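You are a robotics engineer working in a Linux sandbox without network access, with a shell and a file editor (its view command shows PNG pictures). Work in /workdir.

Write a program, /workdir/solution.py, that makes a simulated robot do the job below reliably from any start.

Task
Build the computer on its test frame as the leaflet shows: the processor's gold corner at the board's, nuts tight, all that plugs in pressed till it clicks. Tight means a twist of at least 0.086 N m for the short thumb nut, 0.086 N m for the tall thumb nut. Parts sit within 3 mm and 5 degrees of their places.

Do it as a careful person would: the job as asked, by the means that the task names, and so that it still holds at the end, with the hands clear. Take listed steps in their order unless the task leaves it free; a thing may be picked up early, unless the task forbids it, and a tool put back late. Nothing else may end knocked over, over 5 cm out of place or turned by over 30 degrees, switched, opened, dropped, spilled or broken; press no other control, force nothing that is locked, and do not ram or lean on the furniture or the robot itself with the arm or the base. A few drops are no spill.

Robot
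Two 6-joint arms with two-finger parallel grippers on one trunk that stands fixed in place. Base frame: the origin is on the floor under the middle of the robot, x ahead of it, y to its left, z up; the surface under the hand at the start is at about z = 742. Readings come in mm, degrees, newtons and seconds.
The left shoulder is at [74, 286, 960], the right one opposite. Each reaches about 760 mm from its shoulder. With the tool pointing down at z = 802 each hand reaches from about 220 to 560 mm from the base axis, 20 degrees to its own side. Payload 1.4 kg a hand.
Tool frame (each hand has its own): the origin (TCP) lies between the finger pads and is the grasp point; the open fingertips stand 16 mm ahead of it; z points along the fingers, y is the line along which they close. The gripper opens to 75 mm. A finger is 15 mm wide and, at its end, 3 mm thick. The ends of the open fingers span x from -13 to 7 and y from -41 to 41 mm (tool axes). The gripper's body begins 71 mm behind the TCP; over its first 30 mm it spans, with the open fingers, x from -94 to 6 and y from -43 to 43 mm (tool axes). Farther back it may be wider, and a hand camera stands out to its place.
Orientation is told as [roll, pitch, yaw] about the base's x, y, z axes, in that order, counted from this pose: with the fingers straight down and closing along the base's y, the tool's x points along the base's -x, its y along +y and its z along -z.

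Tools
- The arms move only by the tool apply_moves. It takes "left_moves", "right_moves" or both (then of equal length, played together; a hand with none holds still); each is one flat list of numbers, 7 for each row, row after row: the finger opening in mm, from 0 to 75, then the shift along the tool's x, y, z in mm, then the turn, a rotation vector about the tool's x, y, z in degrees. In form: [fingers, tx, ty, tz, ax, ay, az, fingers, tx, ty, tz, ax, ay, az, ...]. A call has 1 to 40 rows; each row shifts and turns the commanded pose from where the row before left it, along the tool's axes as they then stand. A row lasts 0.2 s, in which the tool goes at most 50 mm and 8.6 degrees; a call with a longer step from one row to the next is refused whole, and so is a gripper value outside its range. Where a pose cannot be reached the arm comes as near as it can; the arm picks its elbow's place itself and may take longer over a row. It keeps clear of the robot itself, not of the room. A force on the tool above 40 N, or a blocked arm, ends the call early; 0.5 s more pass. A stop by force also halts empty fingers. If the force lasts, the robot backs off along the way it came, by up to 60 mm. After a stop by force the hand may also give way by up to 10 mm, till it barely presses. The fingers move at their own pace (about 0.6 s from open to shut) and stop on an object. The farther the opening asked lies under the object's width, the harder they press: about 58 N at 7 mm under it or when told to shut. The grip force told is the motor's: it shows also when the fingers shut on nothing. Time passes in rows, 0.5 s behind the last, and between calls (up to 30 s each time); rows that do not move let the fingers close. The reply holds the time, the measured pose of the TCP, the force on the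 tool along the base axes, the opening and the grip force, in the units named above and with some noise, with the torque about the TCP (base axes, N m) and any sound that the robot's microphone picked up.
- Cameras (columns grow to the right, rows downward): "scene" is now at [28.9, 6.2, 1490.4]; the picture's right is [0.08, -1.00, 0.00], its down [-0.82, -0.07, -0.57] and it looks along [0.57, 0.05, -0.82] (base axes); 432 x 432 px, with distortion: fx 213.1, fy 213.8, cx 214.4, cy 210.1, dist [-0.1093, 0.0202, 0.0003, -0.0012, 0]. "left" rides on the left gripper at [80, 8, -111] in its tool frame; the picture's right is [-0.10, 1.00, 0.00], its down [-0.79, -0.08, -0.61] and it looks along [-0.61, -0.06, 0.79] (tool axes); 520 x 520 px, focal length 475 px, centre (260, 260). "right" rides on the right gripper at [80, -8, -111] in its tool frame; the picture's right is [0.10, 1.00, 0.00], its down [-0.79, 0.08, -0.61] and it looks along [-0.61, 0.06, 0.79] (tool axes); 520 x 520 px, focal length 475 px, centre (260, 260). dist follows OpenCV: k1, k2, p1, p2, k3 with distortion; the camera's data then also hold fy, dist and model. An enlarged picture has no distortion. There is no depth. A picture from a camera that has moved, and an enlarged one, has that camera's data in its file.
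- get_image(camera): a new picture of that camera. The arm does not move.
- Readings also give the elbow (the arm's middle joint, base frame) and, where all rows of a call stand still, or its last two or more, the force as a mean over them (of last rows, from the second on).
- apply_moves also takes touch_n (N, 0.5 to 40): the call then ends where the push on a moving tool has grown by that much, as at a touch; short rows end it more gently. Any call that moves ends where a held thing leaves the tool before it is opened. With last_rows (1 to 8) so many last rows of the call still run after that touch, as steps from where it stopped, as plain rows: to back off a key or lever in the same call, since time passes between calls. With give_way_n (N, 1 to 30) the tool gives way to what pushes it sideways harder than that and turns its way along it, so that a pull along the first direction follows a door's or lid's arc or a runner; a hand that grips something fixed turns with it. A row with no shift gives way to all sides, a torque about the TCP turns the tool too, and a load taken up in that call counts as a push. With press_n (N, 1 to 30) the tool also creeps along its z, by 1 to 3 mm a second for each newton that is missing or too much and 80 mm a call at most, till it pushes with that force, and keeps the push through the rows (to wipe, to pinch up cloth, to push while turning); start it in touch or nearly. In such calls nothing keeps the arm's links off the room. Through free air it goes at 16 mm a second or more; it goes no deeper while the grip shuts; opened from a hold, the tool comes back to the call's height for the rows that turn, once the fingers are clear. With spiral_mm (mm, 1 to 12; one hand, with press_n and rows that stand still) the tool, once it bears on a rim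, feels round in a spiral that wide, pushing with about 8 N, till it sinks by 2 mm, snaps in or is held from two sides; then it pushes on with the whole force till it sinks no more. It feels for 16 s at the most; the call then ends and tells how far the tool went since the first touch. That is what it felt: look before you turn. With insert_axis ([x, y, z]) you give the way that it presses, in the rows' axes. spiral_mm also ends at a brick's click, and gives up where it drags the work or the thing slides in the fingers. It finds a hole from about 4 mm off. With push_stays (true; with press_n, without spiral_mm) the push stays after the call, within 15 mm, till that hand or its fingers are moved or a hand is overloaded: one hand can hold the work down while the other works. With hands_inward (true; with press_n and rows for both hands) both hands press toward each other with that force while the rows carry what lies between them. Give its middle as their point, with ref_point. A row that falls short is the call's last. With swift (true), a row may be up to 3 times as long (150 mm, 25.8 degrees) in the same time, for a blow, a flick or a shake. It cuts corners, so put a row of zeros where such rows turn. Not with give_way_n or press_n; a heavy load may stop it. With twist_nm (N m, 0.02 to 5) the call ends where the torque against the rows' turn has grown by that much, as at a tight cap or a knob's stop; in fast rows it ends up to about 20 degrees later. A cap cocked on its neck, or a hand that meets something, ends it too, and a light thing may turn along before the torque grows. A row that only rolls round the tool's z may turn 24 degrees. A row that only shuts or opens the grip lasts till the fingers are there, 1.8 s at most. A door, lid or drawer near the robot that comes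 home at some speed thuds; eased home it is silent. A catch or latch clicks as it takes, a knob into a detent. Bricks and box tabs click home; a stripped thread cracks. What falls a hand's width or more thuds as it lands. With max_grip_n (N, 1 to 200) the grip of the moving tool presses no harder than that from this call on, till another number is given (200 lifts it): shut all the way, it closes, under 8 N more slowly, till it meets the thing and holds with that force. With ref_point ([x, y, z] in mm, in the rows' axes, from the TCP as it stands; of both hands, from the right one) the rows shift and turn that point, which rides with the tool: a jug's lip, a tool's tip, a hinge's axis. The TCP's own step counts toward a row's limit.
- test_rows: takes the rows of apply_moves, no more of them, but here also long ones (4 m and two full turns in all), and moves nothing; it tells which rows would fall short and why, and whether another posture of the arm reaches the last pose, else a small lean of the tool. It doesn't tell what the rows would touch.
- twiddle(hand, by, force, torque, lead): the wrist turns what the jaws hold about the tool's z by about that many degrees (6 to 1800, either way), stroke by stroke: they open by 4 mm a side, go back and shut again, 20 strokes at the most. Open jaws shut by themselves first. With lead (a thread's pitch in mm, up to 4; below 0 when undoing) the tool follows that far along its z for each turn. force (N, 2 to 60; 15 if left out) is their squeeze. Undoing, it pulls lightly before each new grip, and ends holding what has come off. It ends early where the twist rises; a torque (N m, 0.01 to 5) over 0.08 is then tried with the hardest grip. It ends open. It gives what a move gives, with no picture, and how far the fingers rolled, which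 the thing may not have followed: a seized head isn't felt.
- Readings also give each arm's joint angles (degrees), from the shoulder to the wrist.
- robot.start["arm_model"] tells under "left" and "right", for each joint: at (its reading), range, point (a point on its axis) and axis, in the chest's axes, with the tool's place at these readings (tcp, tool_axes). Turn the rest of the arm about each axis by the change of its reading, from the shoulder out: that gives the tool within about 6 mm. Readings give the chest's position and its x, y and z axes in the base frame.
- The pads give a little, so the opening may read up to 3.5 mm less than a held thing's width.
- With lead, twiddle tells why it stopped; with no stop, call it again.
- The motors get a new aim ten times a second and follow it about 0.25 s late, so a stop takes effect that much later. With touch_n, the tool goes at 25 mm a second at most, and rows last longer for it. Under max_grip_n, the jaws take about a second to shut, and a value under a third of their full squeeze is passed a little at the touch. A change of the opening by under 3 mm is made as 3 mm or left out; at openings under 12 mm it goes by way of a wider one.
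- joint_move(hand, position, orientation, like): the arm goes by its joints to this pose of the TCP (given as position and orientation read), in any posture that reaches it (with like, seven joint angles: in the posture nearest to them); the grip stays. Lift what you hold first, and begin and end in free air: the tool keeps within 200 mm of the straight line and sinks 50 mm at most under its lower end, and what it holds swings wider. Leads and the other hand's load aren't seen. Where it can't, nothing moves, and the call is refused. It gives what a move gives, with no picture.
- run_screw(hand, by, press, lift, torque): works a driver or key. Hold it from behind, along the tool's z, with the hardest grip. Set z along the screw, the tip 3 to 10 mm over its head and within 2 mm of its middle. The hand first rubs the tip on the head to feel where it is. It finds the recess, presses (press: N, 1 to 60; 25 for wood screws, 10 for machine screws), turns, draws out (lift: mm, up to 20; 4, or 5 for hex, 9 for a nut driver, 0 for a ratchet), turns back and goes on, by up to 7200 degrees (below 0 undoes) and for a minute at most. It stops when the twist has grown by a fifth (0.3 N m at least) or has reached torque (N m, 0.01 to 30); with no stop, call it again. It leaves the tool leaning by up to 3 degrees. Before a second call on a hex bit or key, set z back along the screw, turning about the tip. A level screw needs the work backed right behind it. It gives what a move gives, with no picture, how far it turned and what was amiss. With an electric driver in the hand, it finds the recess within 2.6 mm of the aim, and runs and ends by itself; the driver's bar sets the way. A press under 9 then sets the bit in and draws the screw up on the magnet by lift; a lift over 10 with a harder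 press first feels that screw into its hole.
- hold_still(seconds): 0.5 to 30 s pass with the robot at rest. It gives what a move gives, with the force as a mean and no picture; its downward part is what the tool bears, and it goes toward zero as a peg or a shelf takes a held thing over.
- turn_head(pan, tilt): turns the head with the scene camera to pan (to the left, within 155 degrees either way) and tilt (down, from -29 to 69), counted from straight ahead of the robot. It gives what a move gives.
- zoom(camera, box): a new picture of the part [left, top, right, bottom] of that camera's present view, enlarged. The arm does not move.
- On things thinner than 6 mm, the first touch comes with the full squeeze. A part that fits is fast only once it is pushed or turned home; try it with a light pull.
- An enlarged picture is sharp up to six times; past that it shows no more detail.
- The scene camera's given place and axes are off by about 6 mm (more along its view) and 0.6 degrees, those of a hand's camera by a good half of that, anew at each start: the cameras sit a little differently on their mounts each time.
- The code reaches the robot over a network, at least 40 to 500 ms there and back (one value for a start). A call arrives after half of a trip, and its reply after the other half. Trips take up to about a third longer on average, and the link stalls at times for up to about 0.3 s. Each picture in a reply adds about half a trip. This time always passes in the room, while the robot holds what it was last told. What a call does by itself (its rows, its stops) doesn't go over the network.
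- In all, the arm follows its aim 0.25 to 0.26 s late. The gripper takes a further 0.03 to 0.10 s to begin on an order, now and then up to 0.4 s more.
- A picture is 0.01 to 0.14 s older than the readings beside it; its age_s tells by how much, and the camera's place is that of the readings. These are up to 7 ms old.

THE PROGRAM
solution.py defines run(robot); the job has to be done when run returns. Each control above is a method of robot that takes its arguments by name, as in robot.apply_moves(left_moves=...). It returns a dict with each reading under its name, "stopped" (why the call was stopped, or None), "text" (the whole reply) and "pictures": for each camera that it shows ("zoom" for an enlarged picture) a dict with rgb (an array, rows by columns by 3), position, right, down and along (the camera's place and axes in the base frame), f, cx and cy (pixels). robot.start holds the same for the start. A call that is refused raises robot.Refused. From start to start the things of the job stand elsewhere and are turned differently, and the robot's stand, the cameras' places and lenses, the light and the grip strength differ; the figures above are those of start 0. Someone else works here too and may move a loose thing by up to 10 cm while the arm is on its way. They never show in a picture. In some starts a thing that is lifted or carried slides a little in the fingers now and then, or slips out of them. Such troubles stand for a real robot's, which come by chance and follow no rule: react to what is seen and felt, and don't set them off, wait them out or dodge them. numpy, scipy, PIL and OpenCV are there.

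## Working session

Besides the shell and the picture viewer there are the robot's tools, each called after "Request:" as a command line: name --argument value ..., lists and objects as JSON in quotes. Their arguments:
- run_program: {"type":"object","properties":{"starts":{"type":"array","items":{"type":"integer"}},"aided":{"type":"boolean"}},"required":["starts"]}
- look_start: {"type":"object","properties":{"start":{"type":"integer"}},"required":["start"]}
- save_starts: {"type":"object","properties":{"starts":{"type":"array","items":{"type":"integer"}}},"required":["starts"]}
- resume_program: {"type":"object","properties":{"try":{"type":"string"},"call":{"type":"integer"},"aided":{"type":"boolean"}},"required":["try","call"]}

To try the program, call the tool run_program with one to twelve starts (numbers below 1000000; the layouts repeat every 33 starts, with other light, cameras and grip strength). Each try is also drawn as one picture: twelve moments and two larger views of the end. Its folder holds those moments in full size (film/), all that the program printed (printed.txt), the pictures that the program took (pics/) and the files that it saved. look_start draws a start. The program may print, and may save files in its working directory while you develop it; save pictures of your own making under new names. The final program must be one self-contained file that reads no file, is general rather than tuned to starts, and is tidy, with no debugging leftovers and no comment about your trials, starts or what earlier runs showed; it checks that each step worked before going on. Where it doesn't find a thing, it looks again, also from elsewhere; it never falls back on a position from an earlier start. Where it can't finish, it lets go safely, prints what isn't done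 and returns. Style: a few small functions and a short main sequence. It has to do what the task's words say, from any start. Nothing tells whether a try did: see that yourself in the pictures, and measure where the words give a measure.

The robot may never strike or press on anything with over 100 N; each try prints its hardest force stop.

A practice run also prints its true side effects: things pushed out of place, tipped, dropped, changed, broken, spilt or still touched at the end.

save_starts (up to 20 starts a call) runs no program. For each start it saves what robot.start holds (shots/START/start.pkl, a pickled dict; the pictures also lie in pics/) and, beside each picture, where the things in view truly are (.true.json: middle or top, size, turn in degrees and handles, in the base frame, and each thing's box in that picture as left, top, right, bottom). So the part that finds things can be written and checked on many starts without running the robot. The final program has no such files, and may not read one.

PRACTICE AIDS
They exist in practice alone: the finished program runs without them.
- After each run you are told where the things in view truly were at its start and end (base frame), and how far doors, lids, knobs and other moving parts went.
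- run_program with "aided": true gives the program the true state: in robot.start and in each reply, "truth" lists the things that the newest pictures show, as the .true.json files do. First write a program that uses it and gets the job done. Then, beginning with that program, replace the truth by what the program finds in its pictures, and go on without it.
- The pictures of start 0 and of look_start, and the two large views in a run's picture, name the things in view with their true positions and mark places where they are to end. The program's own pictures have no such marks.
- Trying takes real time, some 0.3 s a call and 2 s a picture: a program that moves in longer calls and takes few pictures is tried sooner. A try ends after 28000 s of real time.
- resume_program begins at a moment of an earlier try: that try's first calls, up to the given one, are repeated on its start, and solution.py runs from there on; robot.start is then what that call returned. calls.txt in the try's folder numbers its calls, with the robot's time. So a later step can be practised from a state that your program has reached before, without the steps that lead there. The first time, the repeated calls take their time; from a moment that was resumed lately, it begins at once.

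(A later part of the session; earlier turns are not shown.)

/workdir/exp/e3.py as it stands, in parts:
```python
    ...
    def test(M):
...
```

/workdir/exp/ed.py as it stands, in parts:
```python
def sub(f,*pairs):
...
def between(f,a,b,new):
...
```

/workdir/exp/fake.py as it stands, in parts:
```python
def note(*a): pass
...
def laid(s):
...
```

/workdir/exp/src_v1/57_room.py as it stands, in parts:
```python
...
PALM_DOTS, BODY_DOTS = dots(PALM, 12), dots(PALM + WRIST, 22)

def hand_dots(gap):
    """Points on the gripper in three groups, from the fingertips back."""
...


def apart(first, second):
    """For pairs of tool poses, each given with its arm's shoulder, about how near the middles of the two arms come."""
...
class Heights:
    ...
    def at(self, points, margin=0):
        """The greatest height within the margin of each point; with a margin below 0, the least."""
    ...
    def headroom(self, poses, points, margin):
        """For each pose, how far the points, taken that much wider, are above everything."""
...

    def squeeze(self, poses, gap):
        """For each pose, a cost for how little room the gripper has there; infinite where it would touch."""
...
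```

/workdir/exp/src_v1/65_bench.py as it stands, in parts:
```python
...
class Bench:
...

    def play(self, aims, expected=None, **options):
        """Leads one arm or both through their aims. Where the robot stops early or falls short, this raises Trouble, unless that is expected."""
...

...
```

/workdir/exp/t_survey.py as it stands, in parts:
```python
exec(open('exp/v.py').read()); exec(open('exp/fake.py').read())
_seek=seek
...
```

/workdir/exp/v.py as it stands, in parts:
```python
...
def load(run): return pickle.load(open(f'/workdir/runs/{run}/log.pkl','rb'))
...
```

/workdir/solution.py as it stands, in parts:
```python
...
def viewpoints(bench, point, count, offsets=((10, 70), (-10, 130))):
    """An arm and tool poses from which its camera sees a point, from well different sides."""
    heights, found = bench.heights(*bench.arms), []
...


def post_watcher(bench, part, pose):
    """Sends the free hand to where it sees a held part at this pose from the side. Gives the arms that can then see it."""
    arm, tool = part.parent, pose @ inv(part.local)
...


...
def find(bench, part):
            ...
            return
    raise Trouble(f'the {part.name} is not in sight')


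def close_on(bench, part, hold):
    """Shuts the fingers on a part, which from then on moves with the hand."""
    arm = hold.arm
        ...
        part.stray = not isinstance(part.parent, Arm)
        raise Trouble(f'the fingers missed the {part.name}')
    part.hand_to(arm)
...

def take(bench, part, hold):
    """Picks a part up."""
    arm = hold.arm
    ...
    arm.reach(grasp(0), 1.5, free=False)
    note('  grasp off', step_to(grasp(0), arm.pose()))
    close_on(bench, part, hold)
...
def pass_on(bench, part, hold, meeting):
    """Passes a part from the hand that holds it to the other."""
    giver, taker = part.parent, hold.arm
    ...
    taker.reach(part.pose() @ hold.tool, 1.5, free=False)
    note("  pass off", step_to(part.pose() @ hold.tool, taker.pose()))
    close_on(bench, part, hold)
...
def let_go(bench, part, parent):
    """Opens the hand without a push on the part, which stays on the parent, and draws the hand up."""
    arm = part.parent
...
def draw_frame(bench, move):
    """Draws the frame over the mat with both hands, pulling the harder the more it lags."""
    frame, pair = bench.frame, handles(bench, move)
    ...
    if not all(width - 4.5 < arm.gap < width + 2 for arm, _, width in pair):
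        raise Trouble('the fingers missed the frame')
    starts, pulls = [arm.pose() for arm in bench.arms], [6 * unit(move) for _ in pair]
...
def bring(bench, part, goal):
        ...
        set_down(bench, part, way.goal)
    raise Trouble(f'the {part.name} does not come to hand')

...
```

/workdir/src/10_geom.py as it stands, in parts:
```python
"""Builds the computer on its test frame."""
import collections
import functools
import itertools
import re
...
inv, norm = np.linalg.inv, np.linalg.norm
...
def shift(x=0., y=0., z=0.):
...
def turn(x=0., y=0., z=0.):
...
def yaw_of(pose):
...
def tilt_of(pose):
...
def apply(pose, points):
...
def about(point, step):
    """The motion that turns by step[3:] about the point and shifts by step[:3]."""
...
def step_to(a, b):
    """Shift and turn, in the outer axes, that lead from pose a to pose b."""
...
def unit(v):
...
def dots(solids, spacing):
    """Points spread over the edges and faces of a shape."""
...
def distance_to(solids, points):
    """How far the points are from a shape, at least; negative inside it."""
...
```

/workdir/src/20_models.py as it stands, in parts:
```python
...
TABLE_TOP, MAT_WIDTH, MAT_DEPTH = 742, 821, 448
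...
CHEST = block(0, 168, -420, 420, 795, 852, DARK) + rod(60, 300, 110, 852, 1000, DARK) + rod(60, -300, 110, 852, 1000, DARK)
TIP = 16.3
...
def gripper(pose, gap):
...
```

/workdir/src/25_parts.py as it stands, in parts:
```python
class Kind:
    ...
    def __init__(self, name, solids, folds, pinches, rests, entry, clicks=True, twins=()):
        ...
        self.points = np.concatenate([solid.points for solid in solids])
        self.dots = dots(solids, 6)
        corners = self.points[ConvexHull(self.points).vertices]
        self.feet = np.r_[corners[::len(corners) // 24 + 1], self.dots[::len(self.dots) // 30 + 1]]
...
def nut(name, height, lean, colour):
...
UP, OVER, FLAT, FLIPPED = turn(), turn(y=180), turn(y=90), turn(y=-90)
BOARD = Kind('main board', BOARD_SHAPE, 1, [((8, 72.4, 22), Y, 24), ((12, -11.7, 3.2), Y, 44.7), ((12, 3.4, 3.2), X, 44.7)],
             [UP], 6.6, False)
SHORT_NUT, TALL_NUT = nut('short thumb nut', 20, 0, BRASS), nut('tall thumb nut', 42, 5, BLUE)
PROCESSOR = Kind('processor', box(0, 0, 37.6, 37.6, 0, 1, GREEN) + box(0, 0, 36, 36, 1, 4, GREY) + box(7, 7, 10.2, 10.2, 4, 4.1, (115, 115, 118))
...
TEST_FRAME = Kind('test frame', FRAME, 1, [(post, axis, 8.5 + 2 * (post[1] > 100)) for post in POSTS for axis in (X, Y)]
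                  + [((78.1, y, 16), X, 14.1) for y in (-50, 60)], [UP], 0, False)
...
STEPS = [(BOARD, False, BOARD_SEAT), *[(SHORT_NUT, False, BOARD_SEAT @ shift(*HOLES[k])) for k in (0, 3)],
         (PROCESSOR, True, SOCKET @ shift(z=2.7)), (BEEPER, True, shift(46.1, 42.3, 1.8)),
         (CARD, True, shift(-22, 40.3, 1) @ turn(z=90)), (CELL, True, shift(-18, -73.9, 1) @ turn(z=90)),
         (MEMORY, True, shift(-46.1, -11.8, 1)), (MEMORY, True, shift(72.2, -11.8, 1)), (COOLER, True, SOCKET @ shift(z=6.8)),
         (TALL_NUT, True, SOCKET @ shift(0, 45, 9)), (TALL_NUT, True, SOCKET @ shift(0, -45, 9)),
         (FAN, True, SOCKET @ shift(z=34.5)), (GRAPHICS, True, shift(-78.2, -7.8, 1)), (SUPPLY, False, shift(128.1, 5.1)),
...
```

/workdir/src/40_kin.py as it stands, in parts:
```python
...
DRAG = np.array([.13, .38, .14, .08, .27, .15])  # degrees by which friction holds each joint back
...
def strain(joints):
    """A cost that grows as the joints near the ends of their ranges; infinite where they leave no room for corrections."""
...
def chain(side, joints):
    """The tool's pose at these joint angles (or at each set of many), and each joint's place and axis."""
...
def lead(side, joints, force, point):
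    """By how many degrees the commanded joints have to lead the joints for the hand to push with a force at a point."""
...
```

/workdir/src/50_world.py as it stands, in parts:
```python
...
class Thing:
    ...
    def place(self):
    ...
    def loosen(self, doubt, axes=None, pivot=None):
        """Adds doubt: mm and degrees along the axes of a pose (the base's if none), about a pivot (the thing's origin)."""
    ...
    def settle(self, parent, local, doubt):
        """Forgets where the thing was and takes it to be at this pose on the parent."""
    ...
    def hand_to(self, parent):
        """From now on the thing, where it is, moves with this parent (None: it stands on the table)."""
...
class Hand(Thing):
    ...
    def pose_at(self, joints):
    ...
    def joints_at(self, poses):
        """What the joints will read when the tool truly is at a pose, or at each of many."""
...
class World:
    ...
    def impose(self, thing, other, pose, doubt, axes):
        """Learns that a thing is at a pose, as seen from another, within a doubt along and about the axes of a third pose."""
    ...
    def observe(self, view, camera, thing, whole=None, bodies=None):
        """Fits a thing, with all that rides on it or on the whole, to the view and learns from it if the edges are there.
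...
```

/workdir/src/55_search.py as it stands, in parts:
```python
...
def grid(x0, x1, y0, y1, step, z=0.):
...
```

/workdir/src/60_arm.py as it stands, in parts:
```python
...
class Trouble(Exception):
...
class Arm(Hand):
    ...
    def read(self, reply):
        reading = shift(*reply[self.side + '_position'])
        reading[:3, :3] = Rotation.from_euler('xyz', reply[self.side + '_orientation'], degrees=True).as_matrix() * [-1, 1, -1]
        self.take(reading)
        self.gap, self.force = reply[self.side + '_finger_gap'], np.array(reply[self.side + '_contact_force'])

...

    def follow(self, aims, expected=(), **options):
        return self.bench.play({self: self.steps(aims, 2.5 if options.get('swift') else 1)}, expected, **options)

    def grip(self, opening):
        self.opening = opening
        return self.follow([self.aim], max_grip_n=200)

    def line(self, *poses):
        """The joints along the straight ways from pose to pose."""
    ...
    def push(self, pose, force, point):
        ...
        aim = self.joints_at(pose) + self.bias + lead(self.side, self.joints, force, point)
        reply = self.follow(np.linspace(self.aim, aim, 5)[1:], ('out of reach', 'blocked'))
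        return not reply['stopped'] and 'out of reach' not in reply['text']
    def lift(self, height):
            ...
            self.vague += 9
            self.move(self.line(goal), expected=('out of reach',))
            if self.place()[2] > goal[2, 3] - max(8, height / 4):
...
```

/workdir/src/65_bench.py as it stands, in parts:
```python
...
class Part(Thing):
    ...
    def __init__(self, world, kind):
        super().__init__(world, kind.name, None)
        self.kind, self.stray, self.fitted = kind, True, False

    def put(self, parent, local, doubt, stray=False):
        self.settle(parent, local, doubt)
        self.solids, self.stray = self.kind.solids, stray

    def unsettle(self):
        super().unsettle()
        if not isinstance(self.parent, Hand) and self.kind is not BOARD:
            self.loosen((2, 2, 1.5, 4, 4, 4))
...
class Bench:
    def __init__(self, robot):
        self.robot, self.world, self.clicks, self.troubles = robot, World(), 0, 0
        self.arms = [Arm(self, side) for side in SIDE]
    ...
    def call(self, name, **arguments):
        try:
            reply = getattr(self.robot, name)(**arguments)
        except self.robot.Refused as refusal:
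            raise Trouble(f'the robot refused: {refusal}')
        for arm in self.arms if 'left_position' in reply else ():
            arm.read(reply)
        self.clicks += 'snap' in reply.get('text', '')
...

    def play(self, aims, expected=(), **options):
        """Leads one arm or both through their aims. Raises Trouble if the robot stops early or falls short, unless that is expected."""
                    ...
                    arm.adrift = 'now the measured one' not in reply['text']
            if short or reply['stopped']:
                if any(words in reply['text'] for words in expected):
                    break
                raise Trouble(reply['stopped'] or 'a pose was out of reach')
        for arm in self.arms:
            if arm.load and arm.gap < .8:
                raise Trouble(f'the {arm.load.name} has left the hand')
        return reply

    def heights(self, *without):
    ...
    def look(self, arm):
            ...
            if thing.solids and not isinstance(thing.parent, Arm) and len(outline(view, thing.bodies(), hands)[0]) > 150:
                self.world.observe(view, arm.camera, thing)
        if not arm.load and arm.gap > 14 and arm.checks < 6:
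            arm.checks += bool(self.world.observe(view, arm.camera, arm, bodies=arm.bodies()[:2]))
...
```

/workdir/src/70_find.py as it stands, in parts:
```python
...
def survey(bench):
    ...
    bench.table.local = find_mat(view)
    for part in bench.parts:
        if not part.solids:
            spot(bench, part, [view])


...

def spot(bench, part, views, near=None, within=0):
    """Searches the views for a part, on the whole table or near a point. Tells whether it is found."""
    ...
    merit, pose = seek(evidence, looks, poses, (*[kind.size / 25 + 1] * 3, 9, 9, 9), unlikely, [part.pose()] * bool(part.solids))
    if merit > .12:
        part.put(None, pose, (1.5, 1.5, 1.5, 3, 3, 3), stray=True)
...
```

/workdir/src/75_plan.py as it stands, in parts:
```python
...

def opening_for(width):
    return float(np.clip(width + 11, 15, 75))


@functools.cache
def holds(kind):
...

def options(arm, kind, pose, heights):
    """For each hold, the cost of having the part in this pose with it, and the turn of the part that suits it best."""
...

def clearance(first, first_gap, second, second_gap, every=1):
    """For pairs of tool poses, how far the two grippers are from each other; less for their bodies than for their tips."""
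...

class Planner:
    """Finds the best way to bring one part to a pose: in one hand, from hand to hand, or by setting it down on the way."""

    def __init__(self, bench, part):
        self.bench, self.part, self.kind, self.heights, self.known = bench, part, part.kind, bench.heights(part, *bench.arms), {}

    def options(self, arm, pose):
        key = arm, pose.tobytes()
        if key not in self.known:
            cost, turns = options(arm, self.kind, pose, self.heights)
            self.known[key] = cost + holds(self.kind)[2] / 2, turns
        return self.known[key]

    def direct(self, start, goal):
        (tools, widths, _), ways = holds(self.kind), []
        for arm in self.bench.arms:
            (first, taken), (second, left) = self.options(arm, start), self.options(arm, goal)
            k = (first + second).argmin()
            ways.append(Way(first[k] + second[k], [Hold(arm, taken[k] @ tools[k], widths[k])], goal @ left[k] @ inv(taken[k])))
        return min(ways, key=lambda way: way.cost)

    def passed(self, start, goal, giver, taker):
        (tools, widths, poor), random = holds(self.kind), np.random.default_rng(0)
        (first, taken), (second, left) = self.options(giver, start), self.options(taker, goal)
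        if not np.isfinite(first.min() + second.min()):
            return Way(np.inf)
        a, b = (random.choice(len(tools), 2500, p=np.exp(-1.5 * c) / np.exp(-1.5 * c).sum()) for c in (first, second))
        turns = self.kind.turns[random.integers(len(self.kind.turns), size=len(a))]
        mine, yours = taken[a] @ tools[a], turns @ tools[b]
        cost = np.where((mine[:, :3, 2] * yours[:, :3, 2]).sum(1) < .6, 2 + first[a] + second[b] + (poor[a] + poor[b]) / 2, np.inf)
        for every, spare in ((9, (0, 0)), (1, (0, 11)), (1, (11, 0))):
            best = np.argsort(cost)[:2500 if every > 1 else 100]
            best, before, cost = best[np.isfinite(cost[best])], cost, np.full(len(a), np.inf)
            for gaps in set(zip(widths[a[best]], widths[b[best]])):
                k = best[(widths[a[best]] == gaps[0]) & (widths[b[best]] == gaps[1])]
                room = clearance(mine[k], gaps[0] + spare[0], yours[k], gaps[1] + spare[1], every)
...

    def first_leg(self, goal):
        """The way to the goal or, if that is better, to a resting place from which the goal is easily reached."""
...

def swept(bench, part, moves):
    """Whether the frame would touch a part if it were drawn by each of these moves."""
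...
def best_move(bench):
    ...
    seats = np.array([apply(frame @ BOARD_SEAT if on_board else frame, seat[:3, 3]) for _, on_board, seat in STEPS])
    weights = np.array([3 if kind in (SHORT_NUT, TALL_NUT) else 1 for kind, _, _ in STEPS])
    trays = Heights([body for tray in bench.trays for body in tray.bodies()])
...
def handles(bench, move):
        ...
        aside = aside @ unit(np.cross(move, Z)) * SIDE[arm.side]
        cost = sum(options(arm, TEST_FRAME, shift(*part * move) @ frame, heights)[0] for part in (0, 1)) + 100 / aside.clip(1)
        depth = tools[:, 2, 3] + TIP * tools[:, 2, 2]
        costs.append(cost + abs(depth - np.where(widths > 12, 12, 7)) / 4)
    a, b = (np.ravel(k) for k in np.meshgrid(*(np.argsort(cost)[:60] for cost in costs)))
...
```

```bash
cd /workdir; cat > /tmp/e.py <<'EOF'
exec(open('exp/ed.py').read())
sub('25_parts.py','''        self.dots = dots(solids, 6)
''','''        self.dots, self.sole = dots(solids, 6), self.points[self.points[:, 2] < self.points[:, 2].min() + .3]
''')
sub('70_find.py','''    for part in bench.parts:
        if not part.solids:
            spot(bench, part, [view])
''','''    for least, part in itertools.product((.25, .12), bench.parts):
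        if not part.solids:
            spot(bench, part, [view], least=least)
''','def spot(bench, part, views, near=None, within=0):','def spot(bench, part, views, near=None, within=0, least=.12):','merit > .12','merit > least')
sub('65_bench.py','''        try:
            reply = getattr(self.robot, name)(**arguments)
        except self.robot.Refused as refusal:
            raise Trouble(f'the robot refused: {refusal}')
''','''        reply = getattr(self.robot, name)(**arguments)
''','self.clicks, self.troubles = robot, World(), 0, 0','self.clicks, self.misses, self.attempt = robot, World(), 0, 0, 0',
'''            if short or reply['stopped']:
                if any(words in reply['text'] for words in expected):
                    break
                raise Trouble(reply['stopped'] or 'a pose was out of reach')
        for arm in self.arms:
            if arm.load and arm.gap < .8:
                raise Trouble(f'the {arm.load.name} has left the hand')
        return reply
''','''            self.check_loads()
            if short or reply['stopped']:
                if any(words in reply['text'] for words in expected):
                    break
                raise Trouble(reply['stopped'] or 'a pose was out of reach')
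        return reply

    def check_loads(self):
        """Raises Trouble if a part has slipped out of a hand, and then takes it to lie right below."""
        for arm in self.arms:
            if arm.load and arm.gap < .8:
                part, arm.load = arm.load, None
                fall = self.heights(part, self.chest, *self.arms).headroom(part.pose()[None], part.kind.feet, -2)[0]
                part.put(None, shift(z=-fall) @ part.pose(), (3,) * 6, stray=True)
                raise Trouble(f'the {part.name} has slipped out of the hand')
''','''                self.world.observe(view, arm.camera, thing)
        if not arm.load''','''                support = self.world.observe(view, arm.camera, thing)
                if thing is self.frame:
                    self.misses = self.misses + 1 if support == 0 else 0
        if self.misses > 2:
            self.misses = 0
            raise Trouble('the frame is not where it was')
        if not arm.load''')
sub('65_bench.py','''        self.kind, self.stray, self.fitted = kind, True, False
''','''        self.kind, self.stray, self.fitted = kind, True, False

    def holder(self):
        return self.parent if isinstance(self.parent, Hand) else None
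''','''        if not isinstance(self.parent, Hand) and self.kind is not BOARD:''','''        if not self.holder() and self.kind is not BOARD:''')
sub('57_room.py','''    def squeeze(''','''    def sight(self, points, eyes):
        """Points on the lines of sight from some points to each of many eyes, and the share of the lines that is blocked."""
        lines = points[:, None] + unit(eyes - points.mean(0))[:, None, None] * np.arange(12, 200, 4)[:, None]
        return lines, (self.at(lines, 2) > lines[..., 2]).any(2).mean(1)

    def squeeze(''')
between('75_plan.py','def options(','def clearance','''def fitting_cost(arm, kind, seat, poses, heights):
    """The cost of fitting a part with the tool in each of these poses: for a poor view of its foot and for a poor push."""
    cameras, foot = poses @ arm.camera.local, seat[:3, 3] + (kind.entry + 2) * Z
    sight = unit(foot - cameras[:, :3, 3])
    cost = (1.5 * heights.sight(foot[None], cameras[:, :3, 3])[1] + 1.5 * ((sight * cameras[:, :3, 2]).sum(1) < .9)
            + (.3 - norm(sight[:, :2], axis=1)).clip(0) * kind.middle[2] / 5)
    if not kind.clicks:
        return cost
    joints = arm.joints_at(poses)
    give = lead(arm.side, joints, -27 * Z, foot)
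    aims = chain(arm.side, joints + give)[0]
    body = distance_to(CHEST, BODY_DOTS[::3] @ aims[:, :3, :3].transpose(0, 2, 1) + aims[:, None, :3, 3]).min(1)
    return (cost + ((abs(give).max(1) - 10).clip(0) / 3) ** 2 + strain(joints + give).clip(max=4) + (8 - body).clip(0, 16) / 4
            + norm((poses @ np.r_[0, 0, TIP - 4, 1] - seat[:, 3])[:, :2], axis=1) / 30)


def options(arm, kind, tools, widths, pose, heights, seated=False):
    """For each hold, the cost of having the part in this pose with it, and the turn of the part that suits it best."""
    poses = pose @ kind.turns[:, None] @ tools
    askew = abs(poses[..., 2, 1])
    upright, cost = (poses[..., 2, 2] < -.5) & (askew < (.13 if len(kind.turns) > 4 else .6)), np.full(poses.shape[:2], np.inf)
    for width in np.unique(widths):
        chosen = upright & (widths == width)
        cost[chosen] = reach_cost(arm, poses[chosen], heights, (opening_for(width), width)) + 3 * askew[chosen]
    if seated and np.isfinite(cost).any():
        cost[np.isfinite(cost)] += fitting_cost(arm, kind, pose, poses[np.isfinite(cost)], heights)
    return cost.min(0), kind.turns[cost.argmin(0)]


''')
between('75_plan.py','class Planner:','        if not np.isfinite(first.min()','''class Planner:
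    """Finds the best way to bring one part to a pose: in one hand, from hand to hand, or by setting it down on the way.

    After trouble, its liking for the holds varies at random, and it tires of the hold that a hand may already have."""

    def __init__(self, bench, part, seat=None):
        self.bench, self.part, self.kind, self.heights, self.known = bench, part, part.kind, bench.heights(part, *bench.arms), {}
        self.start, self.seat, (self.tools, self.widths, self.poor) = part.pose(), seat, holds(part.kind)
        whim = np.random.default_rng(bench.attempt).normal(size=(3, 4)) * (1.5, 1.5, 1.5, .05)
        self.poor = self.poor + .5 * min(bench.attempt, 3) * (1 + np.sin((self.tools[:, :3] * whim).sum((1, 2))))
        if part.holder():
            self.tools, self.widths = np.r_[self.tools, [inv(part.local) @ shift(z=-1.5)]], np.r_[self.widths, part.holder().gap + 1]
            self.poor = np.r_[self.poor, 0]

    def options(self, arm, pose):
        key, last = (arm, pose.tobytes()), np.arange(len(self.tools)) == len(holds(self.kind)[0])
        if pose is self.start and self.part.holder():
            return np.where(last & (arm is self.part.holder()), 0, np.inf), np.tile(UP, (len(last), 1, 1))
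        if key not in self.known:
            cost, turns = options(arm, self.kind, self.tools, self.widths, pose, self.heights, pose is self.seat)
            self.known[key] = cost + self.poor / 2 + last * (pose is self.seat) * 12 * (self.bench.attempt % 2 == 0), turns
        return self.known[key]

    def direct(self, start, goal):
        ways = []
        for arm in self.bench.arms:
            (first, taken), (second, left) = self.options(arm, start), self.options(arm, goal)
            k = (first + second).argmin()
            ways.append(Way(first[k] + second[k], [Hold(arm, taken[k] @ self.tools[k], self.widths[k])], goal @ left[k] @ inv(taken[k])))
        return min(ways, key=lambda way: way.cost)

    def passed(self, start, goal, giver, taker):
        tools, widths, poor, random = self.tools, self.widths, self.poor, np.random.default_rng(0)
        (first, taken), (second, left) = self.options(giver, start), self.options(taker, goal)
''')
between('75_plan.py','    def first_leg','def swept','''    def to_seat(self):
        """The way to the seat or, if that is better, to a resting place from which the seat is easily reached."""
        start, seat, arms = self.start, self.seat, self.bench.arms
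        best = self.leg(start, seat)
        if best.cost > 10 and min(self.options(arm, seat)[0].min() for arm in arms) + 5 < best.cost:
            for rest in sorted(self.rests(), key=lambda rest: sum(
                    min(self.direct(*ends).cost, 7 + min(self.options(arm, rest)[0].min() for arm in arms)) for ends in ((start, rest), (rest, seat))))[:8]:
                first = self.leg(start, rest, best.cost - 4)
                cost = first.cost + 2 + (self.leg(rest, seat, best.cost - first.cost - 2).cost if first.cost + 4 < best.cost else np.inf)
                best = first._replace(cost=cost) if cost < best.cost else best
        if not np.isfinite(best.cost):
            raise Trouble(f'no way is free to take the {self.part.name} to its seat')
        return best

    def to_rest(self, kept_free=()):
        """The way to a resting place."""
        rests = list(self.rests(kept_free))
        best = min((self.direct(self.start, rest) for rest in rests), key=lambda way: way.cost, default=Way(np.inf))
        for rest in rests:
            best = best if np.isfinite(best.cost) else self.leg(self.start, rest)
        if not np.isfinite(best.cost):
            raise Trouble(f'there is no place for the {self.part.name}')
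        return best


''')
sub('75_plan.py','options(arm, TEST_FRAME, shift(*part * move)','options(arm, TEST_FRAME, tools, widths, shift(*part * move)',
'''        costs.append(cost + abs(depth - np.where(widths > 12, 12, 7)) / 4)''','''        whim = np.random.default_rng(bench.attempt).random(len(tools)) * bench.attempt
        costs.append(cost + abs(depth - np.where(widths > 12, 12, 7)) / 4 + whim)''')
EOF
python /tmp/e.py; cat > src/80_skills.py <<'EOF'


# ---------------------------------------------------------------- looking closely

def outlooks(arm, points, heights, distances, pitches):
    """Tool poses in which the arm's camera faces some points: the poses, their costs, the camera's offsets and the lines of sight."""
    targets = [shift(*-apply(shift(80, 0, -111) @ turn(y=-27), distance * Z)) for distance in distances]
    poses = np.array([shift(*points.mean(0)) @ turn(z=yaw) @ turn(x=sway) @ turn(y=pitch) @ OVER @ target
                      for yaw in range(0, 360, 15) for sway in (-30, 0, 30) for pitch in pitches for target in targets])
    cost = reach_cost(arm, shift(z=-20) @ poses, heights, [75])
    cost += np.random.default_rng(arm.bench.attempt).random(len(cost)) * min(arm.bench.attempt, 3)
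    poses, cost = poses[np.isfinite(cost)], cost[np.isfinite(cost)]
    eyes = (poses @ arm.camera.local)[:, :3, 3]
    lines, blocked = heights.sight(points, eyes)
    return poses, cost + 4 * blocked, eyes - points.mean(0), lines


def viewpoints(bench, point, count, distance):
    """An arm and tool poses from which its camera sees a point, from well different sides."""
    heights, found = bench.heights(*bench.arms), []
    for arm in bench.arms:
        poses, cost, eyes, _ = outlooks(arm, (point + 4 * Z)[None], heights, (distance, distance + 65), (-40, -20, 0, 20))
        if len(poses):
            cost, total, chosen = cost + norm(eyes, axis=1) / 60 + 3 * (.7 - unit(eyes)[:, 2]).clip(0), 0, []
            for _ in range(count):
                total, chosen = total + cost.min(), chosen + [poses[cost.argmin()]]
                cost = cost + 12 * (unit(eyes) @ unit(eyes[cost.argmin()]) - .4).clip(0)
            found.append((total, arm, chosen))
    return min(found, key=lambda f: f[0], default=(0, None, []))[1:]


def look_from(arm, pose):
    arm.opening = 75
    arm.travel(pose)
    return arm.bench.look(arm)


def post_watcher(bench, part, pose):
    """Sends the free hand to where it sees a held part at this pose from the side. Gives the arms that can then see it."""
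    arm, other, tool, points = part.holder(), part.holder().other(), pose @ inv(part.local), apply(pose, part.kind.dots)
    points = points[np.argsort(points[:, 2])[np.linspace(0, len(points) // 2, 10).astype(int)]]
    poses, cost, eyes, lines = outlooks(other, points, bench.heights(part, *bench.arms), (300, 380, 465), (-45, -30, -15, 0))
    hidden = np.any([distance_to(solids, apply(inv(at), lines)) < 2 for solids, at in gripper(tool, arm.gap)], (0, 3))
    cost += 4 * hidden.mean(1) + norm(eyes, axis=1) / 200 + 4 * (unit(eyes) @ unit((tool @ arm.camera.local)[:3, 3] - points.mean(0))) ** 2
    order = np.argsort(cost)
    for k in order[apart((arm.shoulder, tool), (other.shoulder, poses[order])) > 190][:40]:
        way = np.array([other.pose_at(joints) for joints in other.route(poses[k])[::-3]])
        if apart((arm.shoulder, tool), (other.shoulder, way)).min() > 190 and clearance(tool[None], 75, way, 75, 7).min() > 45:
            note('  watcher', cost[k], eyes[k])
            look_from(other, poses[k])
            return other, arm
    return arm,


def inspect(bench, part):
    """Looks at a stray part from two sides and finds anew how it lies, there or nearby. Tells whether it is found."""
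    for _ in range(3):
        middle, size, wide, close = part.middle(), part.kind.size, [], []
        arm, poses = viewpoints(bench, middle, 2, max(190, 1.65 * size + 60))
        for pose in poses:
            arm.other().park()
            wide.append(look_from(arm, pose))
            close.append(bench.picture(arm, middle + (size / 2 + 18) * np.r_[np.eye(3), -np.eye(3)]))
        if close and spot(bench, part, close, middle, 18 + size / 6):
            part.turn_round(close, 0)
            if bench.world.observe(close[-1], arm.camera, part) != 0:
                part.stray = False
                return True
        if not (wide and spot(bench, part, wide, middle, 115)):
            break
    return False


def find(bench, part):
    """Makes sure where a stray part is: about where it was, else wherever the head or a hand sees it."""
    last, (x, y, z) = part.middle(), bench.table.place()
    if part.solids and bench.attempt % 3 < 2 and inspect(bench, part):
        return
    part.solids = None
    survey(bench)
    if part.solids and inspect(bench, part):
        return
    for point in sorted(grid(x + 60, x + MAT_DEPTH, y - MAT_WIDTH + 70, y, 170, z), key=lambda point: norm(point - last)):
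        arm, poses = viewpoints(bench, point, 1, 330)
        for pose in poses:
            arm.other().park()
            part.solids = None
            if spot(bench, part, [look_from(arm, pose)], point, 115) and inspect(bench, part):
                return
    part.solids = None
    raise Trouble(f'the {part.name} is not in sight')


# ---------------------------------------------------------------- taking parts, passing them on and setting them down

def close_on(bench, part, hold):
    """Shuts the fingers on a part, which from then on moves with the hand."""
    arm = hold.arm
    arm.grip(0)
    if not max(hold.width - 3.6, 1) < arm.gap < hold.width + 1.5:
        part.stray = not part.holder()
        raise Trouble(f'the fingers missed the {part.name}')
    part.hand_to(arm)
    part.loosen((.3, 2, .3, 3, 1, 3), arm.pose(), arm.place())
    bench.world.impose(part, arm, arm.pose() @ inv(hold.tool), (50, .15, 50, .4, 50, .4), arm.pose() @ shift(z=8))
    arm.load = part


def take(bench, part, hold):
    """Picks a part up."""
    arm = hold.arm

    def grasp(height):
        tool = part.pose() @ hold.tool
        return shift(*height * (Z - tool[2, 1] * tool[:3, 1])) @ tool

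    arm.other().park()
    arm.opening = opening_for(hold.width)
    tips = np.concatenate(hand_dots(arm.opening)[:2])
    above = 3 - bench.heights(*bench.arms).headroom(grasp(0)[None], tips, 6)[0].clip(max=0)
    arm.travel(grasp(above + 25))
    bench.look(arm)
    view = bench.examine(arm, part)
    if not view or part.turn_round([view], .3):
        part.stray = True
        raise Trouble(f'the {part.name} is not as it was')
    arm.glide(grasp(above))
    bench.examine(arm, part)
    arm.reach(grasp(above), 2.5)
    arm.glide(grasp(-.7))
    bench.examine(arm, part)
    arm.reach(grasp(-.7), 1.5)
    if bench.heights(part, *bench.arms).headroom(grasp(0)[None], tips, 0)[0] < 2:
        arm.land([arm.pose()], 1.5, arm.tip())
    note('  grasp off', step_to(grasp(0), arm.pose()))
    close_on(bench, part, hold)
    arm.lift(45)


def pass_on(bench, part, hold, meeting):
    """Passes a part from the hand that holds it to the other."""
    giver, taker = part.holder(), hold.arm
    taker.park()
    giver.travel(meeting @ inv(part.local))
    bench.examine(giver, part)
    taker.opening = opening_for(hold.width)
    taker.travel(part.pose() @ hold.tool @ shift(z=-100))
    try:
        for back in (45, 22, 0):
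            taker.glide(part.pose() @ hold.tool @ shift(z=-back))
            bench.examine(taker, part)
            bench.examine(giver, part)
        taker.reach(part.pose() @ hold.tool, 1.5)
        note('  pass off', step_to(part.pose() @ hold.tool, taker.pose()))
        close_on(bench, part, hold)
    finally:
        free = giver if taker.load else taker
        free.load = None
        free.grip(max(opening_for(free.gap + 1) * (free.opening == 0), free.opening))
        free.glide(free.pose() @ shift(z=-100))
        free.park()


def fetch(bench, part, way):
    if not part.holder():
        take(bench, part, way.holds[0])
    if way.meeting is not None:
        pass_on(bench, part, way.holds[1], way.meeting)


def let_go(bench, part, parent):
    """Opens the hand without a push on the part, which stays on the parent, and draws the hand up."""
    arm = part.holder()
    arm.push(arm.pose(), -Z, part.place())
    part.hand_to(parent)
    part.loosen((.7, .7, .7, 1.5, 1.5, 1.5))
    arm.load = None
    arm.grip(opening_for(arm.gap + 1))
    arm.lift(50)


def set_down(bench, part, pose):
    arm = part.holder()
    arm.other().park()
    arm.travel(shift(z=25) @ pose @ inv(part.local))
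    bench.look(arm)
    bench.examine(arm, part)
    arm.glide(shift(z=6) @ pose @ inv(part.local))
    arm.land([shift(z=-1) @ pose @ inv(part.local)], 2, part.middle())
    part.stray = True
    let_go(bench, part, None)


def put_aside(bench, part, kept_free=()):
    """Takes a part to a free place, not under any of these poses of the frame."""
    if part.stray:
        find(bench, part)
    part.level()
    way = Planner(bench, part).to_rest(kept_free)
    fetch(bench, part, way)
    set_down(bench, part, way.goal)


def bring(bench, part, parent, seat):
    """Gets a part into a hand that can take it to its seat. Gives the seat, turned as suits that hand."""
    for _ in range(4):
        if part.stray:
            find(bench, part)
        part.level()
        goal = parent.pose() @ seat
        way = Planner(bench, part, goal).to_seat()
        note('way', [(h.arm.side, h.width, h.tool[:3, 3], round(180 - tilt_of(part.pose() @ h.tool))) for h in way.holds], way.cost, way.goal[:3, 3])
        fetch(bench, part, way)
        if norm(way.goal[:3, 3] - goal[:3, 3]) < 1:
            return seat @ inv(goal) @ way.goal
        set_down(bench, part, way.goal)
    raise Trouble(f'the {part.name} does not come to hand')


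# ---------------------------------------------------------------- drawing the frame within reach

def draw_frame(bench, move):
    """Draws the frame over the mat with both hands, pulling the harder the more it lags."""
    frame, pair = bench.frame, handles(bench, move)
    note('handles', move, [(h.width, h.tool[:3, 3], round(180 - tilt_of(h.tool))) for h in pair])
    bench.arms[1].park()
    for arm, tool, width in pair:
        arm.opening = opening_for(width + 2)
        for go, height in ((arm.travel, 45), (arm.glide, 20)):
            go(shift(z=height) @ frame.pose() @ tool)
            bench.look(arm)
        arm.reach(frame.pose() @ tool, 2)
    for arm in bench.arms:
        arm.grip(0)
    if not all(width - 4.5 < arm.gap < width + 2 for arm, _, width in pair):
        raise Trouble('the fingers missed the frame')
    starts, before, pulls = [arm.pose() for arm in bench.arms], np.array([arm.tip() for arm in bench.arms]), [6 * unit(move)] * 2
    for share in np.r_[np.linspace(0, 1, int(norm(move) / 20) + 2)[1:], 1, 1]:
        aims = [arm.joints_at(shift(*share * move) @ start) + arm.bias + lead(arm.side, arm.joints, pull, arm.tip())
                for arm, start, pull in zip(bench.arms, starts, pulls)]
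        bench.play({arm: np.linspace(arm.aim, aim, 5)[1:] for arm, aim in zip(bench.arms, aims)})
        after = np.array([arm.tip() for arm in bench.arms])
        lags = (before + share * move - after) * [1, 1, 0]
        pulls = (pulls + .05 * lags).clip(-13, 13)
        if share == 1 and norm(lags, axis=1).max() < 5:
            break
    note('  lag', *lags, *pulls)
    angle = np.degrees(np.arcsin(np.cross(unit(before[1] - before[0]), unit(after[1] - after[0]))[2]))
    frame.local = about(before.mean(0), np.r_[(after - before).mean(0)[:2], 0, 0, 0, angle]) @ frame.local
    frame.loosen((3, 3, .2, .05, .05, 1.5))
    for arm, _, width in pair:
        arm.push(arm.pose(), 0 * Z, arm.tip())
        arm.grip(opening_for(width + 2))
    for arm in bench.arms:
        arm.lift(60)
        bench.look(arm)


def bring_frame_near(bench):
    """Clears the frame's way and draws it nearer, as long as that helps."""
    for _ in range(3):
        move = best_move(bench)
        if not move.any() or bench.attempt > 3:
            return
        for part in bench.parts:
            if part.holder() or part.solids and not part.parent and swept(bench, part, move[None])[0]:
                put_aside(bench, part, [shift(*share * move) @ bench.frame.pose() for share in (.25, .5, .75, 1)])
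        draw_frame(bench, move)
EOF
cat > src/85_fit.py <<'EOF'


# ---------------------------------------------------------------- fitting parts

def offset(part, parent, seat):
    """How far a part is beside its seat, and how far the points of its underside are above their places there."""
    pose = inv(parent.pose()) @ part.pose()
    return (pose - seat)[:2, 3], (apply(pose, part.kind.sole) - apply(seat, part.kind.sole))[:, 2]


def sits(part, parent, seat):
    """Whether a part that does not plug in has gone down over its posts or into its socket."""
    beside, above = offset(part, parent, seat)
    return norm(beside) < (1.2 if part.kind in NUTS else 2.5) and above.max() < part.kind.entry - (.5 if part.kind in NUTS else 1)


def press(bench, part, parent, seat):
    """Presses a held part down harder and harder until it clicks or goes astray."""
    arm, clicks, start = part.holder(), bench.clicks, part.place()
    goal = shift(z=-offset(part, parent, seat)[1].mean()) @ arm.pose()
    for force in range(6, 32, 5):
        able = arm.push(goal, -force * Z, start)
        note('  pressed', force, part.place() - start, arm.force)
        if bench.clicks > clicks or not able or norm((part.place() - start)[:2]) > 3 + force / 10:
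            break
    if bench.clicks == clicks:
        arm.push(arm.pose(), -Z, start)
        part.unsettle()


def insert(bench, part, parent, seat):
    """Dips a held part into its seat until it goes in, and presses it home if it plugs in. Gives the arms that watch."""
    arm, entry, clicks, aside = part.holder(), part.kind.entry, bench.clicks, np.zeros(2)

    def tool(height):
        return parent.pose() @ shift(*aside, entry + height) @ seat @ inv(part.local)

    def watch():
        views = [bench.examine(watcher, part, parent, seat) for watcher in watchers]
        note('  off', step_to(seat, inv(parent.pose()) @ part.pose()))
        return [view for view in views if view]

    arm.other().park()
    arm.travel(tool(20))
    bench.look(arm)
    watchers = post_watcher(bench, part, tool(4) @ part.local)
    if part.turn_round(watch(), .3):
        raise Trouble(f'the {part.name} is the wrong way round')
    for attempt in range(6):
        if attempt % 3 == 0:
            arm.glide(tool(5))
            watch()
            arm.reach(tool(3), 2.5)
        arm.land([tool(3), tool(3), tool(-1.5)], 3, part.place())
        note('  pecked', step_to(seat, inv(parent.pose()) @ part.pose()), aside)
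        part.loosen((.2, .1, .3, .2, .7, .2), arm.pose(), arm.place())
        parent.loosen((.2, .2, 0, 0, 0, .05))
        watch()
        beside, above = offset(part, parent, seat)
        if part.kind.clicks and bench.clicks == clicks and norm(beside) < 2.5 and above.mean() < entry + (.7 if norm(beside) < 1.3 else -1.5):
            press(bench, part, parent, seat)
            if bench.clicks == clicks:
                watch()
        if bench.clicks > clicks if part.kind.clicks else sits(part, parent, seat):
            return watchers
        aside = (aside - .6 * beside + apply(turn(z=137.5 * (attempt + 6 * bench.attempt)), (.3 + .1 * attempt) * X)[:2]).clip(-2.5, 2.5)
    raise Trouble(f'the {part.name} did not go into its seat')


def fit_part(bench, part, parent, seat):
    """Puts a part on its seat and makes sure that it is there."""
    if part.stray:
        find(bench, part)
    if part.kind.clicks or part.holder() or not sits(part, parent, seat):
        seat = bring(bench, part, parent, seat)
        watchers = insert(bench, part, parent, seat)
        if part.kind.clicks:
            part.fitted = True
        let_go(bench, part, parent)
        if not part.kind.clicks:
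            views = [view for watcher in watchers if (view := bench.examine(watcher, part, parent, seat))]
            note('  seated', step_to(seat, part.local))
            if not views or not sits(part, parent, seat) or part.turn_round(views, .3):
                part.stray = True
                raise Trouble(f'the {part.name} does not sit')
    part.fitted = True


def strokes_for(bench, part, pose):
    """An arm, its opening and its tool's poses, against the nut's seat, through the best stroke that turns the nut clockwise."""
    heights, head, found = bench.heights(part, *bench.arms), shift(z=part.kind.points[:, 2].max() - 2.5), []
    for arm, pitch, opening in itertools.product(bench.arms, (-14, 0, -25), (30, 24)):
        tools = np.array([head @ turn(z=-a) @ turn(y=pitch) @ OVER @ shift(z=4 - TIP) for a in np.arange(0, 360, 7.2)])
        cost = reach_cost(arm, pose @ tools, heights, [opening]) + abs(pitch + 14) / 50 + (30 - opening) / 10
        for count, first in itertools.product(range(7, 32, 2), range(len(tools))):
            chosen = (first + np.arange(count)) % len(tools)
            found.append((cost[chosen].max() + 60 / count, arm, opening, tools[chosen]))
    cost, *best = min(found, key=lambda f: f[0])
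    note('  tighten', cost, best[0].side, best[1], len(best[2]), 180 - tilt_of(best[2][0]))
    if not np.isfinite(cost):
        raise Trouble(f'no hand can turn the {part.name}')
    return best


def stroke(part, arm, opening, poses, test):
    """Turns a nut through one stroke and goes back. With test, tells whether it resisted a twist above the one asked for."""
    arm.reach(poses[0], 2)
    way = arm.joints_at(poses)
    aims = arm.led(way) + lead(arm.side, way, -2 * Z, part.place())
    arm.opening = 0
    arm.follow([arm.aim], max_grip_n=45)
    if not 12 < arm.gap < 18:
        part.fitted, part.stray = False, True
        raise Trouble(f'the fingers missed the {part.name}')
    resisted = test and bool(arm.follow(aims[:4], ('torque grew',), twist_nm=.1)['stopped'])
    count = min(len(poses), 9) if resisted else len(poses)
    arm.follow(aims[4 if test else 2:count:2], swift=True)
    note('  stroke', test, resisted, step_to(poses[count - 1], arm.pose()), arm.gap)
    arm.opening = opening
    arm.move(way[count - 1::-2], [arm.aim], swift=True, max_grip_n=200)
    return resisted


def tighten(bench, part, parent, seat):
    """Turns a nut down on its post until it is so tight that the fingers slip on it and it twice resists the test."""
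    arm, opening, tools = strokes_for(bench, part, parent.pose() @ seat)
    arm.other().park()
    arm.opening, resisted = opening, 0
    for go, height in ((arm.travel, 30), (arm.glide, 14)):
        go(shift(z=height) @ parent.pose() @ seat @ tools[0])
        bench.look(arm)
    for count, turned in enumerate(np.arange(0, 6000, 7.2 * (len(tools) - 1))):
        if count % 4 == 3:
            bench.look(arm)
        resisted = resisted + 1 if stroke(part, arm, opening, parent.pose() @ seat @ tools, turned > 1700) else 0
        if resisted == 2:
            return arm.lift(40)
    part.fitted, part.stray = False, True
    raise Trouble(f'the {part.name} does not get tight')
EOF
cat > src/90_main.py <<'EOF'


# ---------------------------------------------------------------- the job

def mount(bench, part, parent, seat):
    """One step of the leaflet."""
    if not part.fitted:
        fit_part(bench, part, parent, seat)
    if part is bench.board:
        part.hand_to(parent)
    else:
        part.settle(parent, seat, (.3,) * 6)
    if part.kind in NUTS:
        tighten(bench, part, parent, seat)


def recover(bench):
    """After some trouble, gets both hands clear, with what they still hold, and looks over the table."""
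    for arm in bench.arms:
        if not arm.load:
            arm.grip(arm.opening or opening_for(arm.gap + 1))
    for arm in bench.arms:
        if arm.place()[2] < 900 or arm.adrift:
            arm.lift(40)
    if bench.attempt % 3 == 0 or not any(arm.load for arm in bench.arms):
        survey(bench)


def persist(action, bench, *arguments):
    """Does something, and tries again after any trouble."""
    for bench.attempt in range(TRIES):
        try:
            if bench.attempt:
                recover(bench)
            return action(bench, *arguments)
        except Exception as trouble:
            note('TROUBLE', trouble if isinstance(trouble, Trouble) else traceback.format_exc()[-600:].replace('\n', ' '))
            if bench.attempt == TRIES - 1:
                raise


def stand_down(bench):
    """Sets down what a hand still holds and takes both hands away."""
    for arm in bench.arms:
        if arm.load:
            put_aside(bench, arm.load)
    for arm in bench.arms:
        arm.park()


def run(robot):
    bench, steps = Bench(robot), list(STEPS)
    try:
        bench.face_table()
        persist(survey, bench)
        persist(bring_frame_near, bench)
        while steps:
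            kind, on_board, seat = steps[0]
            part = next(part for part in bench.parts if part.kind is kind and not part.fitted)
            persist(mount, bench, part, bench.board if on_board else bench.frame, seat)
            steps.pop(0)
    except Exception as trouble:
        print(f'Stopped: {trouble}. Not fitted:', ', '.join(kind.name for kind, _, _ in steps))
        with contextlib.suppress(Exception):
            recover(bench)
    with contextlib.suppress(Exception):
        persist(stand_down, bench)


TRIES = 8
EOF
cat > /tmp/e.py <<'EOF'
exec(open('exp/ed.py').read())
sub('10_geom.py','import collections\n','import collections\nimport contextlib\n')
sub('25_parts.py',"SHORT_NUT, TALL_NUT = nut(","NUTS = SHORT_NUT, TALL_NUT = nut(")
sub('75_plan.py','kind in (SHORT_NUT, TALL_NUT)','kind in NUTS')
EOF
python /tmp/e.py
```

```text
(no output)
```

```bash
cd /workdir; cat > /tmp/e.py <<'EOF'
exec(open('exp/ed.py').read())
sub('60_arm.py','def follow(self, aims, expected=(), **options)','def follow(self, aims, expected=None, **options)',"('out of reach', 'blocked'))","'out of reach|stopped')","expected=('out of reach',)","expected='out of reach'")
sub('65_bench.py','def play(self, aims, expected=(), **options)','def play(self, aims, expected=None, **options)',"if any(words in reply['text'] for words in expected):","if expected and re.search(expected, reply['text']):")
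sub('80_skills.py','free.grip(max(opening_for(free.gap + 1) * (free.opening == 0), free.opening))','free.release()',
'''    arm.push(arm.pose(), -Z, part.place())
    part.hand_to(parent)
    part.loosen((.7, .7, .7, 1.5, 1.5, 1.5))
    arm.load = None
    arm.grip(opening_for(arm.gap + 1))
''','''    part.hand_to(parent)
    part.loosen((.7, .7, .7, 1.5, 1.5, 1.5))
    arm.load = None
    arm.push(arm.pose(), -Z, part.place())
    arm.release()
''','''        free.load = None
''','','''    for arm, _, width in pair:
        arm.push(arm.pose(), 0 * Z, arm.tip())
        arm.grip(opening_for(width + 2))
''','''    for arm in bench.arms:
        arm.push(arm.pose(), 0 * Z, arm.tip())
        arm.release()
''')
sub('60_arm.py','''    def line(self''','''    def release(self):
        self.load = None
        self.grip(self.opening or opening_for(self.gap + 1))

    def line(self''')
sub('75_plan.py','''def opening_for(width):
    return float(np.clip(width + 11, 15, 75))


''','')
sub('57_room.py','''def hand_dots(gap):''','''def opening_for(width):
    return float(np.clip(width + 11, 15, 75))


def hand_dots(gap):''')
between('85_fit.py','    arm.reach(poses[0], 2)','def tighten','''    def turn_through(way, **options):
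        return arm.follow(arm.led(way) + lead(arm.side, way, -2 * Z, part.place()), **options)

    arm.reach(poses[0], 2)
    arm.grip(0, 45)
    if not 12 < arm.gap < 18:
        part.fitted, part.stray = False, True
        raise Trouble(f'the fingers missed the {part.name}')
    way = arm.joints_at(poses)
    resisted = test and bool(turn_through(way[1:4], expected='torque grew', twist_nm=.1)['stopped'])
    way = way[:9:2] if resisted else way[::2]
    turn_through(way[1 + test:], swift=True)
    note('  stroke', test, resisted, step_to(arm.pose_at(way[-1]), arm.pose()), arm.gap)
    arm.opening = opening
    arm.move(way[::-1], [arm.aim], swift=True, max_grip_n=200)
    return resisted


''')
sub('85_fit.py','(arm.travel, 30), (arm.glide, 14)','(arm.travel, 30), (arm.glide, 16)','turned > 1700','bool(turned > 1700)')
sub('60_arm.py','''    def grip(self, opening):
        self.opening = opening
        return self.follow([self.aim], max_grip_n=200)''','''    def grip(self, opening, force=200):
        self.opening = opening
        self.follow([self.aim], max_grip_n=force)''')
sub('90_main.py','''    if part is bench.board:
        part.hand_to(parent)
    else:
        part.settle(parent, seat, (.3,) * 6)
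''','''    part.settle(parent, seat, (.5, .5, .2, .05, .05, .25))
''','''            arm.grip(arm.opening or opening_for(arm.gap + 1))''','''            arm.release()''','''

TRIES = 8
''','','''the job

''','''the job

TRIES = 8


''')
EOF
python /tmp/e.py; cat > exp/t_fake.py <<'EOF'
# vision-free dry run of the whole job on surveyed layouts
import traceback
exec(open('exp/v.py').read()); exec(open('src/90_main.py').read()); exec(open('exp/fake.py').read())
VERB=int(os.environ.get('V',0)); TRIES=3
def note(*a):
    if a[0]=='way': OUT.append(''.join('%s%d'%(h[0][0],h[3]) for h in a[1])+'=%.1f'%a[2])
    if a[0]=='  tighten': OUT.append('T%s%d/%d/%d=%.1f'%(a[2][0],a[3],a[4],a[5],a[1]))
    if a[0]=='  watcher': OUT.append('w%.0f'%a[1])
    if a[0]=='handles': OUT.append('H%s'%a[1][:2])
    if a[0]=='TROUBLE': OUT.append('TROUBLE %s'%a[1])
    if VERB: print(*a)
class Sim:
    def __init__(s,b): s.b=b; s.pose={a.side:chain(a.side,a.joints)[0] for a in b.arms}; s.gap={a.side:75 for a in b.arms}; s.width={}; s.t=0; s.snap=False; s.turned=0
    def reply(s,text='',stopped=None):
        r=dict(text=text,stopped=stopped)
        for k,P in s.pose.items(): r.update({k+'_position':P[:3,3],k+'_orientation':Rotation.from_matrix(P[:3,:3]*[-1,1,-1]).as_euler('xyz',degrees=True),k+'_finger_gap':s.gap[k],k+'_contact_force':[0,0,0]})
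        return r
    def apply_moves(s,**k):
        for a in s.b.arms:
            if a.side+'_moves' not in k: continue
            rows=np.reshape(k[a.side+'_moves'],(-1,7)); f=3 if k.get('swift') else 1; s.t+=len(rows)*.2+.8
            assert len(rows)<=40 and norm(rows[:,1:4],axis=1).max()<50*f and norm(rows[:,4:],axis=1).max()<8.6*f,rows
            if k.get('twist_nm') and s.turned>2200: return s.reply('stopped: the torque grew; the commanded pose is now the measured one','torque')
            for r in rows:
                P=s.pose[a.side]=s.pose[a.side]@shift(*r[1:4])@turn(*r[4:]); s.turned+=max(r[6],0)*(r[0]==0)
                d=distance_to(CHEST,apply(P,BODY_DOTS)).min()
                if d<2: OUT.append('CHEST%.0f'%d)
                if 0<=s.gap[a.side]: 
                    near=apart((a.shoulder,P),(a.other().shoulder,s.pose[a.other().side]))
                    if near<135: OUT.append('ARMS%.0f'%near)
            s.gap[a.side]=rows[0,0] or s.width[a.side]
        t,s.snap='snap'*s.snap,False
        return s.reply(t)
_close,_stroke,_handles,_tighten=close_on,stroke,handles,tighten
def close_on(b,p,h): b.robot.width[h.arm.side]=h.width-1; _close(b,p,h)
def stroke(p,a,*r): a.bench.robot.width[a.side]=14; return _stroke(p,a,*r)
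def tighten(b,*r): b.robot.turned=0; _tighten(b,*r)
def handles(b,m):
    pair=_handles(b,m); b.robot.width={h.arm.side:h.width for h in pair}; return pair
Arm.land=lambda s,poses,f,p: s.glide(*poses)
def push(s,pose,f,p): s.bench.robot.snap=f[2]<-10; s.glide(pose); return True
Arm.push=push; Bench.look=lambda s,a:1; Bench.examine=lambda *a:1; Bench.picture=lambda *a:1; World.observe=lambda *a:1; Part.turn_round=lambda *a:False
World.impose=lambda *a:None; DRAG=DRAG*0
_draw=draw_frame
def draw_frame(b,m):
    global lead
    keep=lead; lead=lambda *a:0
    try: _draw(b,m)
    finally: lead=keep
def spot(b,p,*a,**k): return bool(p.solids)
def survey(b):
    for a in b.arms: a.park()
for s in map(int,sys.argv[1:]):
    b=laid(s); b.robot=Sim(b); OUT=[]; t0=time.time()
    for p in b.parts:
        if not p.solids: p.put(None,shift(200,150,748)@p.kind.rests[1],(1,)*6,stray=True)
        elif p.stray:
            P=p.pose(); 
            if tilt_of(P)<25: P=shift(*P[:3,3])@turn(z=yaw_of(P))
            p.local=shift(z=-b.heights(p,b.chest,*b.arms).headroom(P[None],p.kind.feet,0)[0])@P
    persist(bring_frame_near,b)
    for i,(kind,on_board,seat) in enumerate(STEPS):
        part=next(p for p in b.parts if p.kind is kind and not p.fitted); OUT.append('|%d'%i); t=time.time(); parent=b.board if on_board else b.frame
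        try: persist(mount,b,part,parent,seat)
        except Exception as e:
            part.fitted=True; part.settle(parent,seat,(1,)*6)
            for a in b.arms: a.release(); a.lift(40); a.park()
        if time.time()-t>15: OUT.append('(%.0fs)'%(time.time()-t))
    print(s,' '.join(k for k,_ in itertools.groupby(OUT)).replace(' |','|'),'sim %.0f cpu %.0f\n'%(b.robot.t,time.time()-t0),flush=True)
EOF
for s in $(seq 0 11); do cp exp/new$s.pkl exp/lay$s.pkl; done; export OMP_NUM_THREADS=1 OPENBLAS_NUM_THREADS=1; (timeout 550 python exp/t_fake.py 0 > /tmp/a.txt 2>&1 & timeout 550 python exp/t_fake.py 4 > /tmp/b.txt 2>&1; wait); cut -c1-1500 /tmp/a.txt /tmp/b.txt | tail -20
```

```text
    ~~~~~~~^^^^^^^^^^^^^^^^^^^^
  File "<string>", line 34, in persist
  File "<string>", line 21, in recover
  File "/workdir/src/60_arm.py", line 53, in release
    self.grip(self.opening or opening_for(self.gap + 1))
    ~~~~~~~~~^^^^^^^^^^^^^^^^^^^^^^^^^^^^^^^^^^^^^^^^^^^
  File "/workdir/src/60_arm.py", line 49, in grip
    self.follow([self.aim], max_grip_n=force)
    ~~~~~~~~~~~^^^^^^^^^^^^^^^^^^^^^^^^^^^^^^
  File "/workdir/src/60_arm.py", line 45, in follow
    return self.bench.play({self: self.steps(aims, 2.5 if options.get('swift') else 1)}, expected, **options)
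           ~~~~~~~~~~~~~~~^^^^^^^^^^^^^^^^^^^^^^^^^^^^^^^^^^^^^^^^^^^^^^^^^^^^^^^^^^^^^^^^^^^^^^^^^^^^^^^^^^^
  File "/workdir/src/65_bench.py", line 73, in play
    reply = self.call('apply_moves', **rows, **options)
  File "/workdir/src/65_bench.py", line 61, in call
    reply = getattr(self.robot, name)(**arguments)
  File "/workdir/exp/t_fake.py", line 32, in apply_moves
    t,s.snap='snap'*s.snap,False
             ~~~~~~^~~~~~~
TypeError: can't multiply sequence by non-int of type 'numpy.bool'
```

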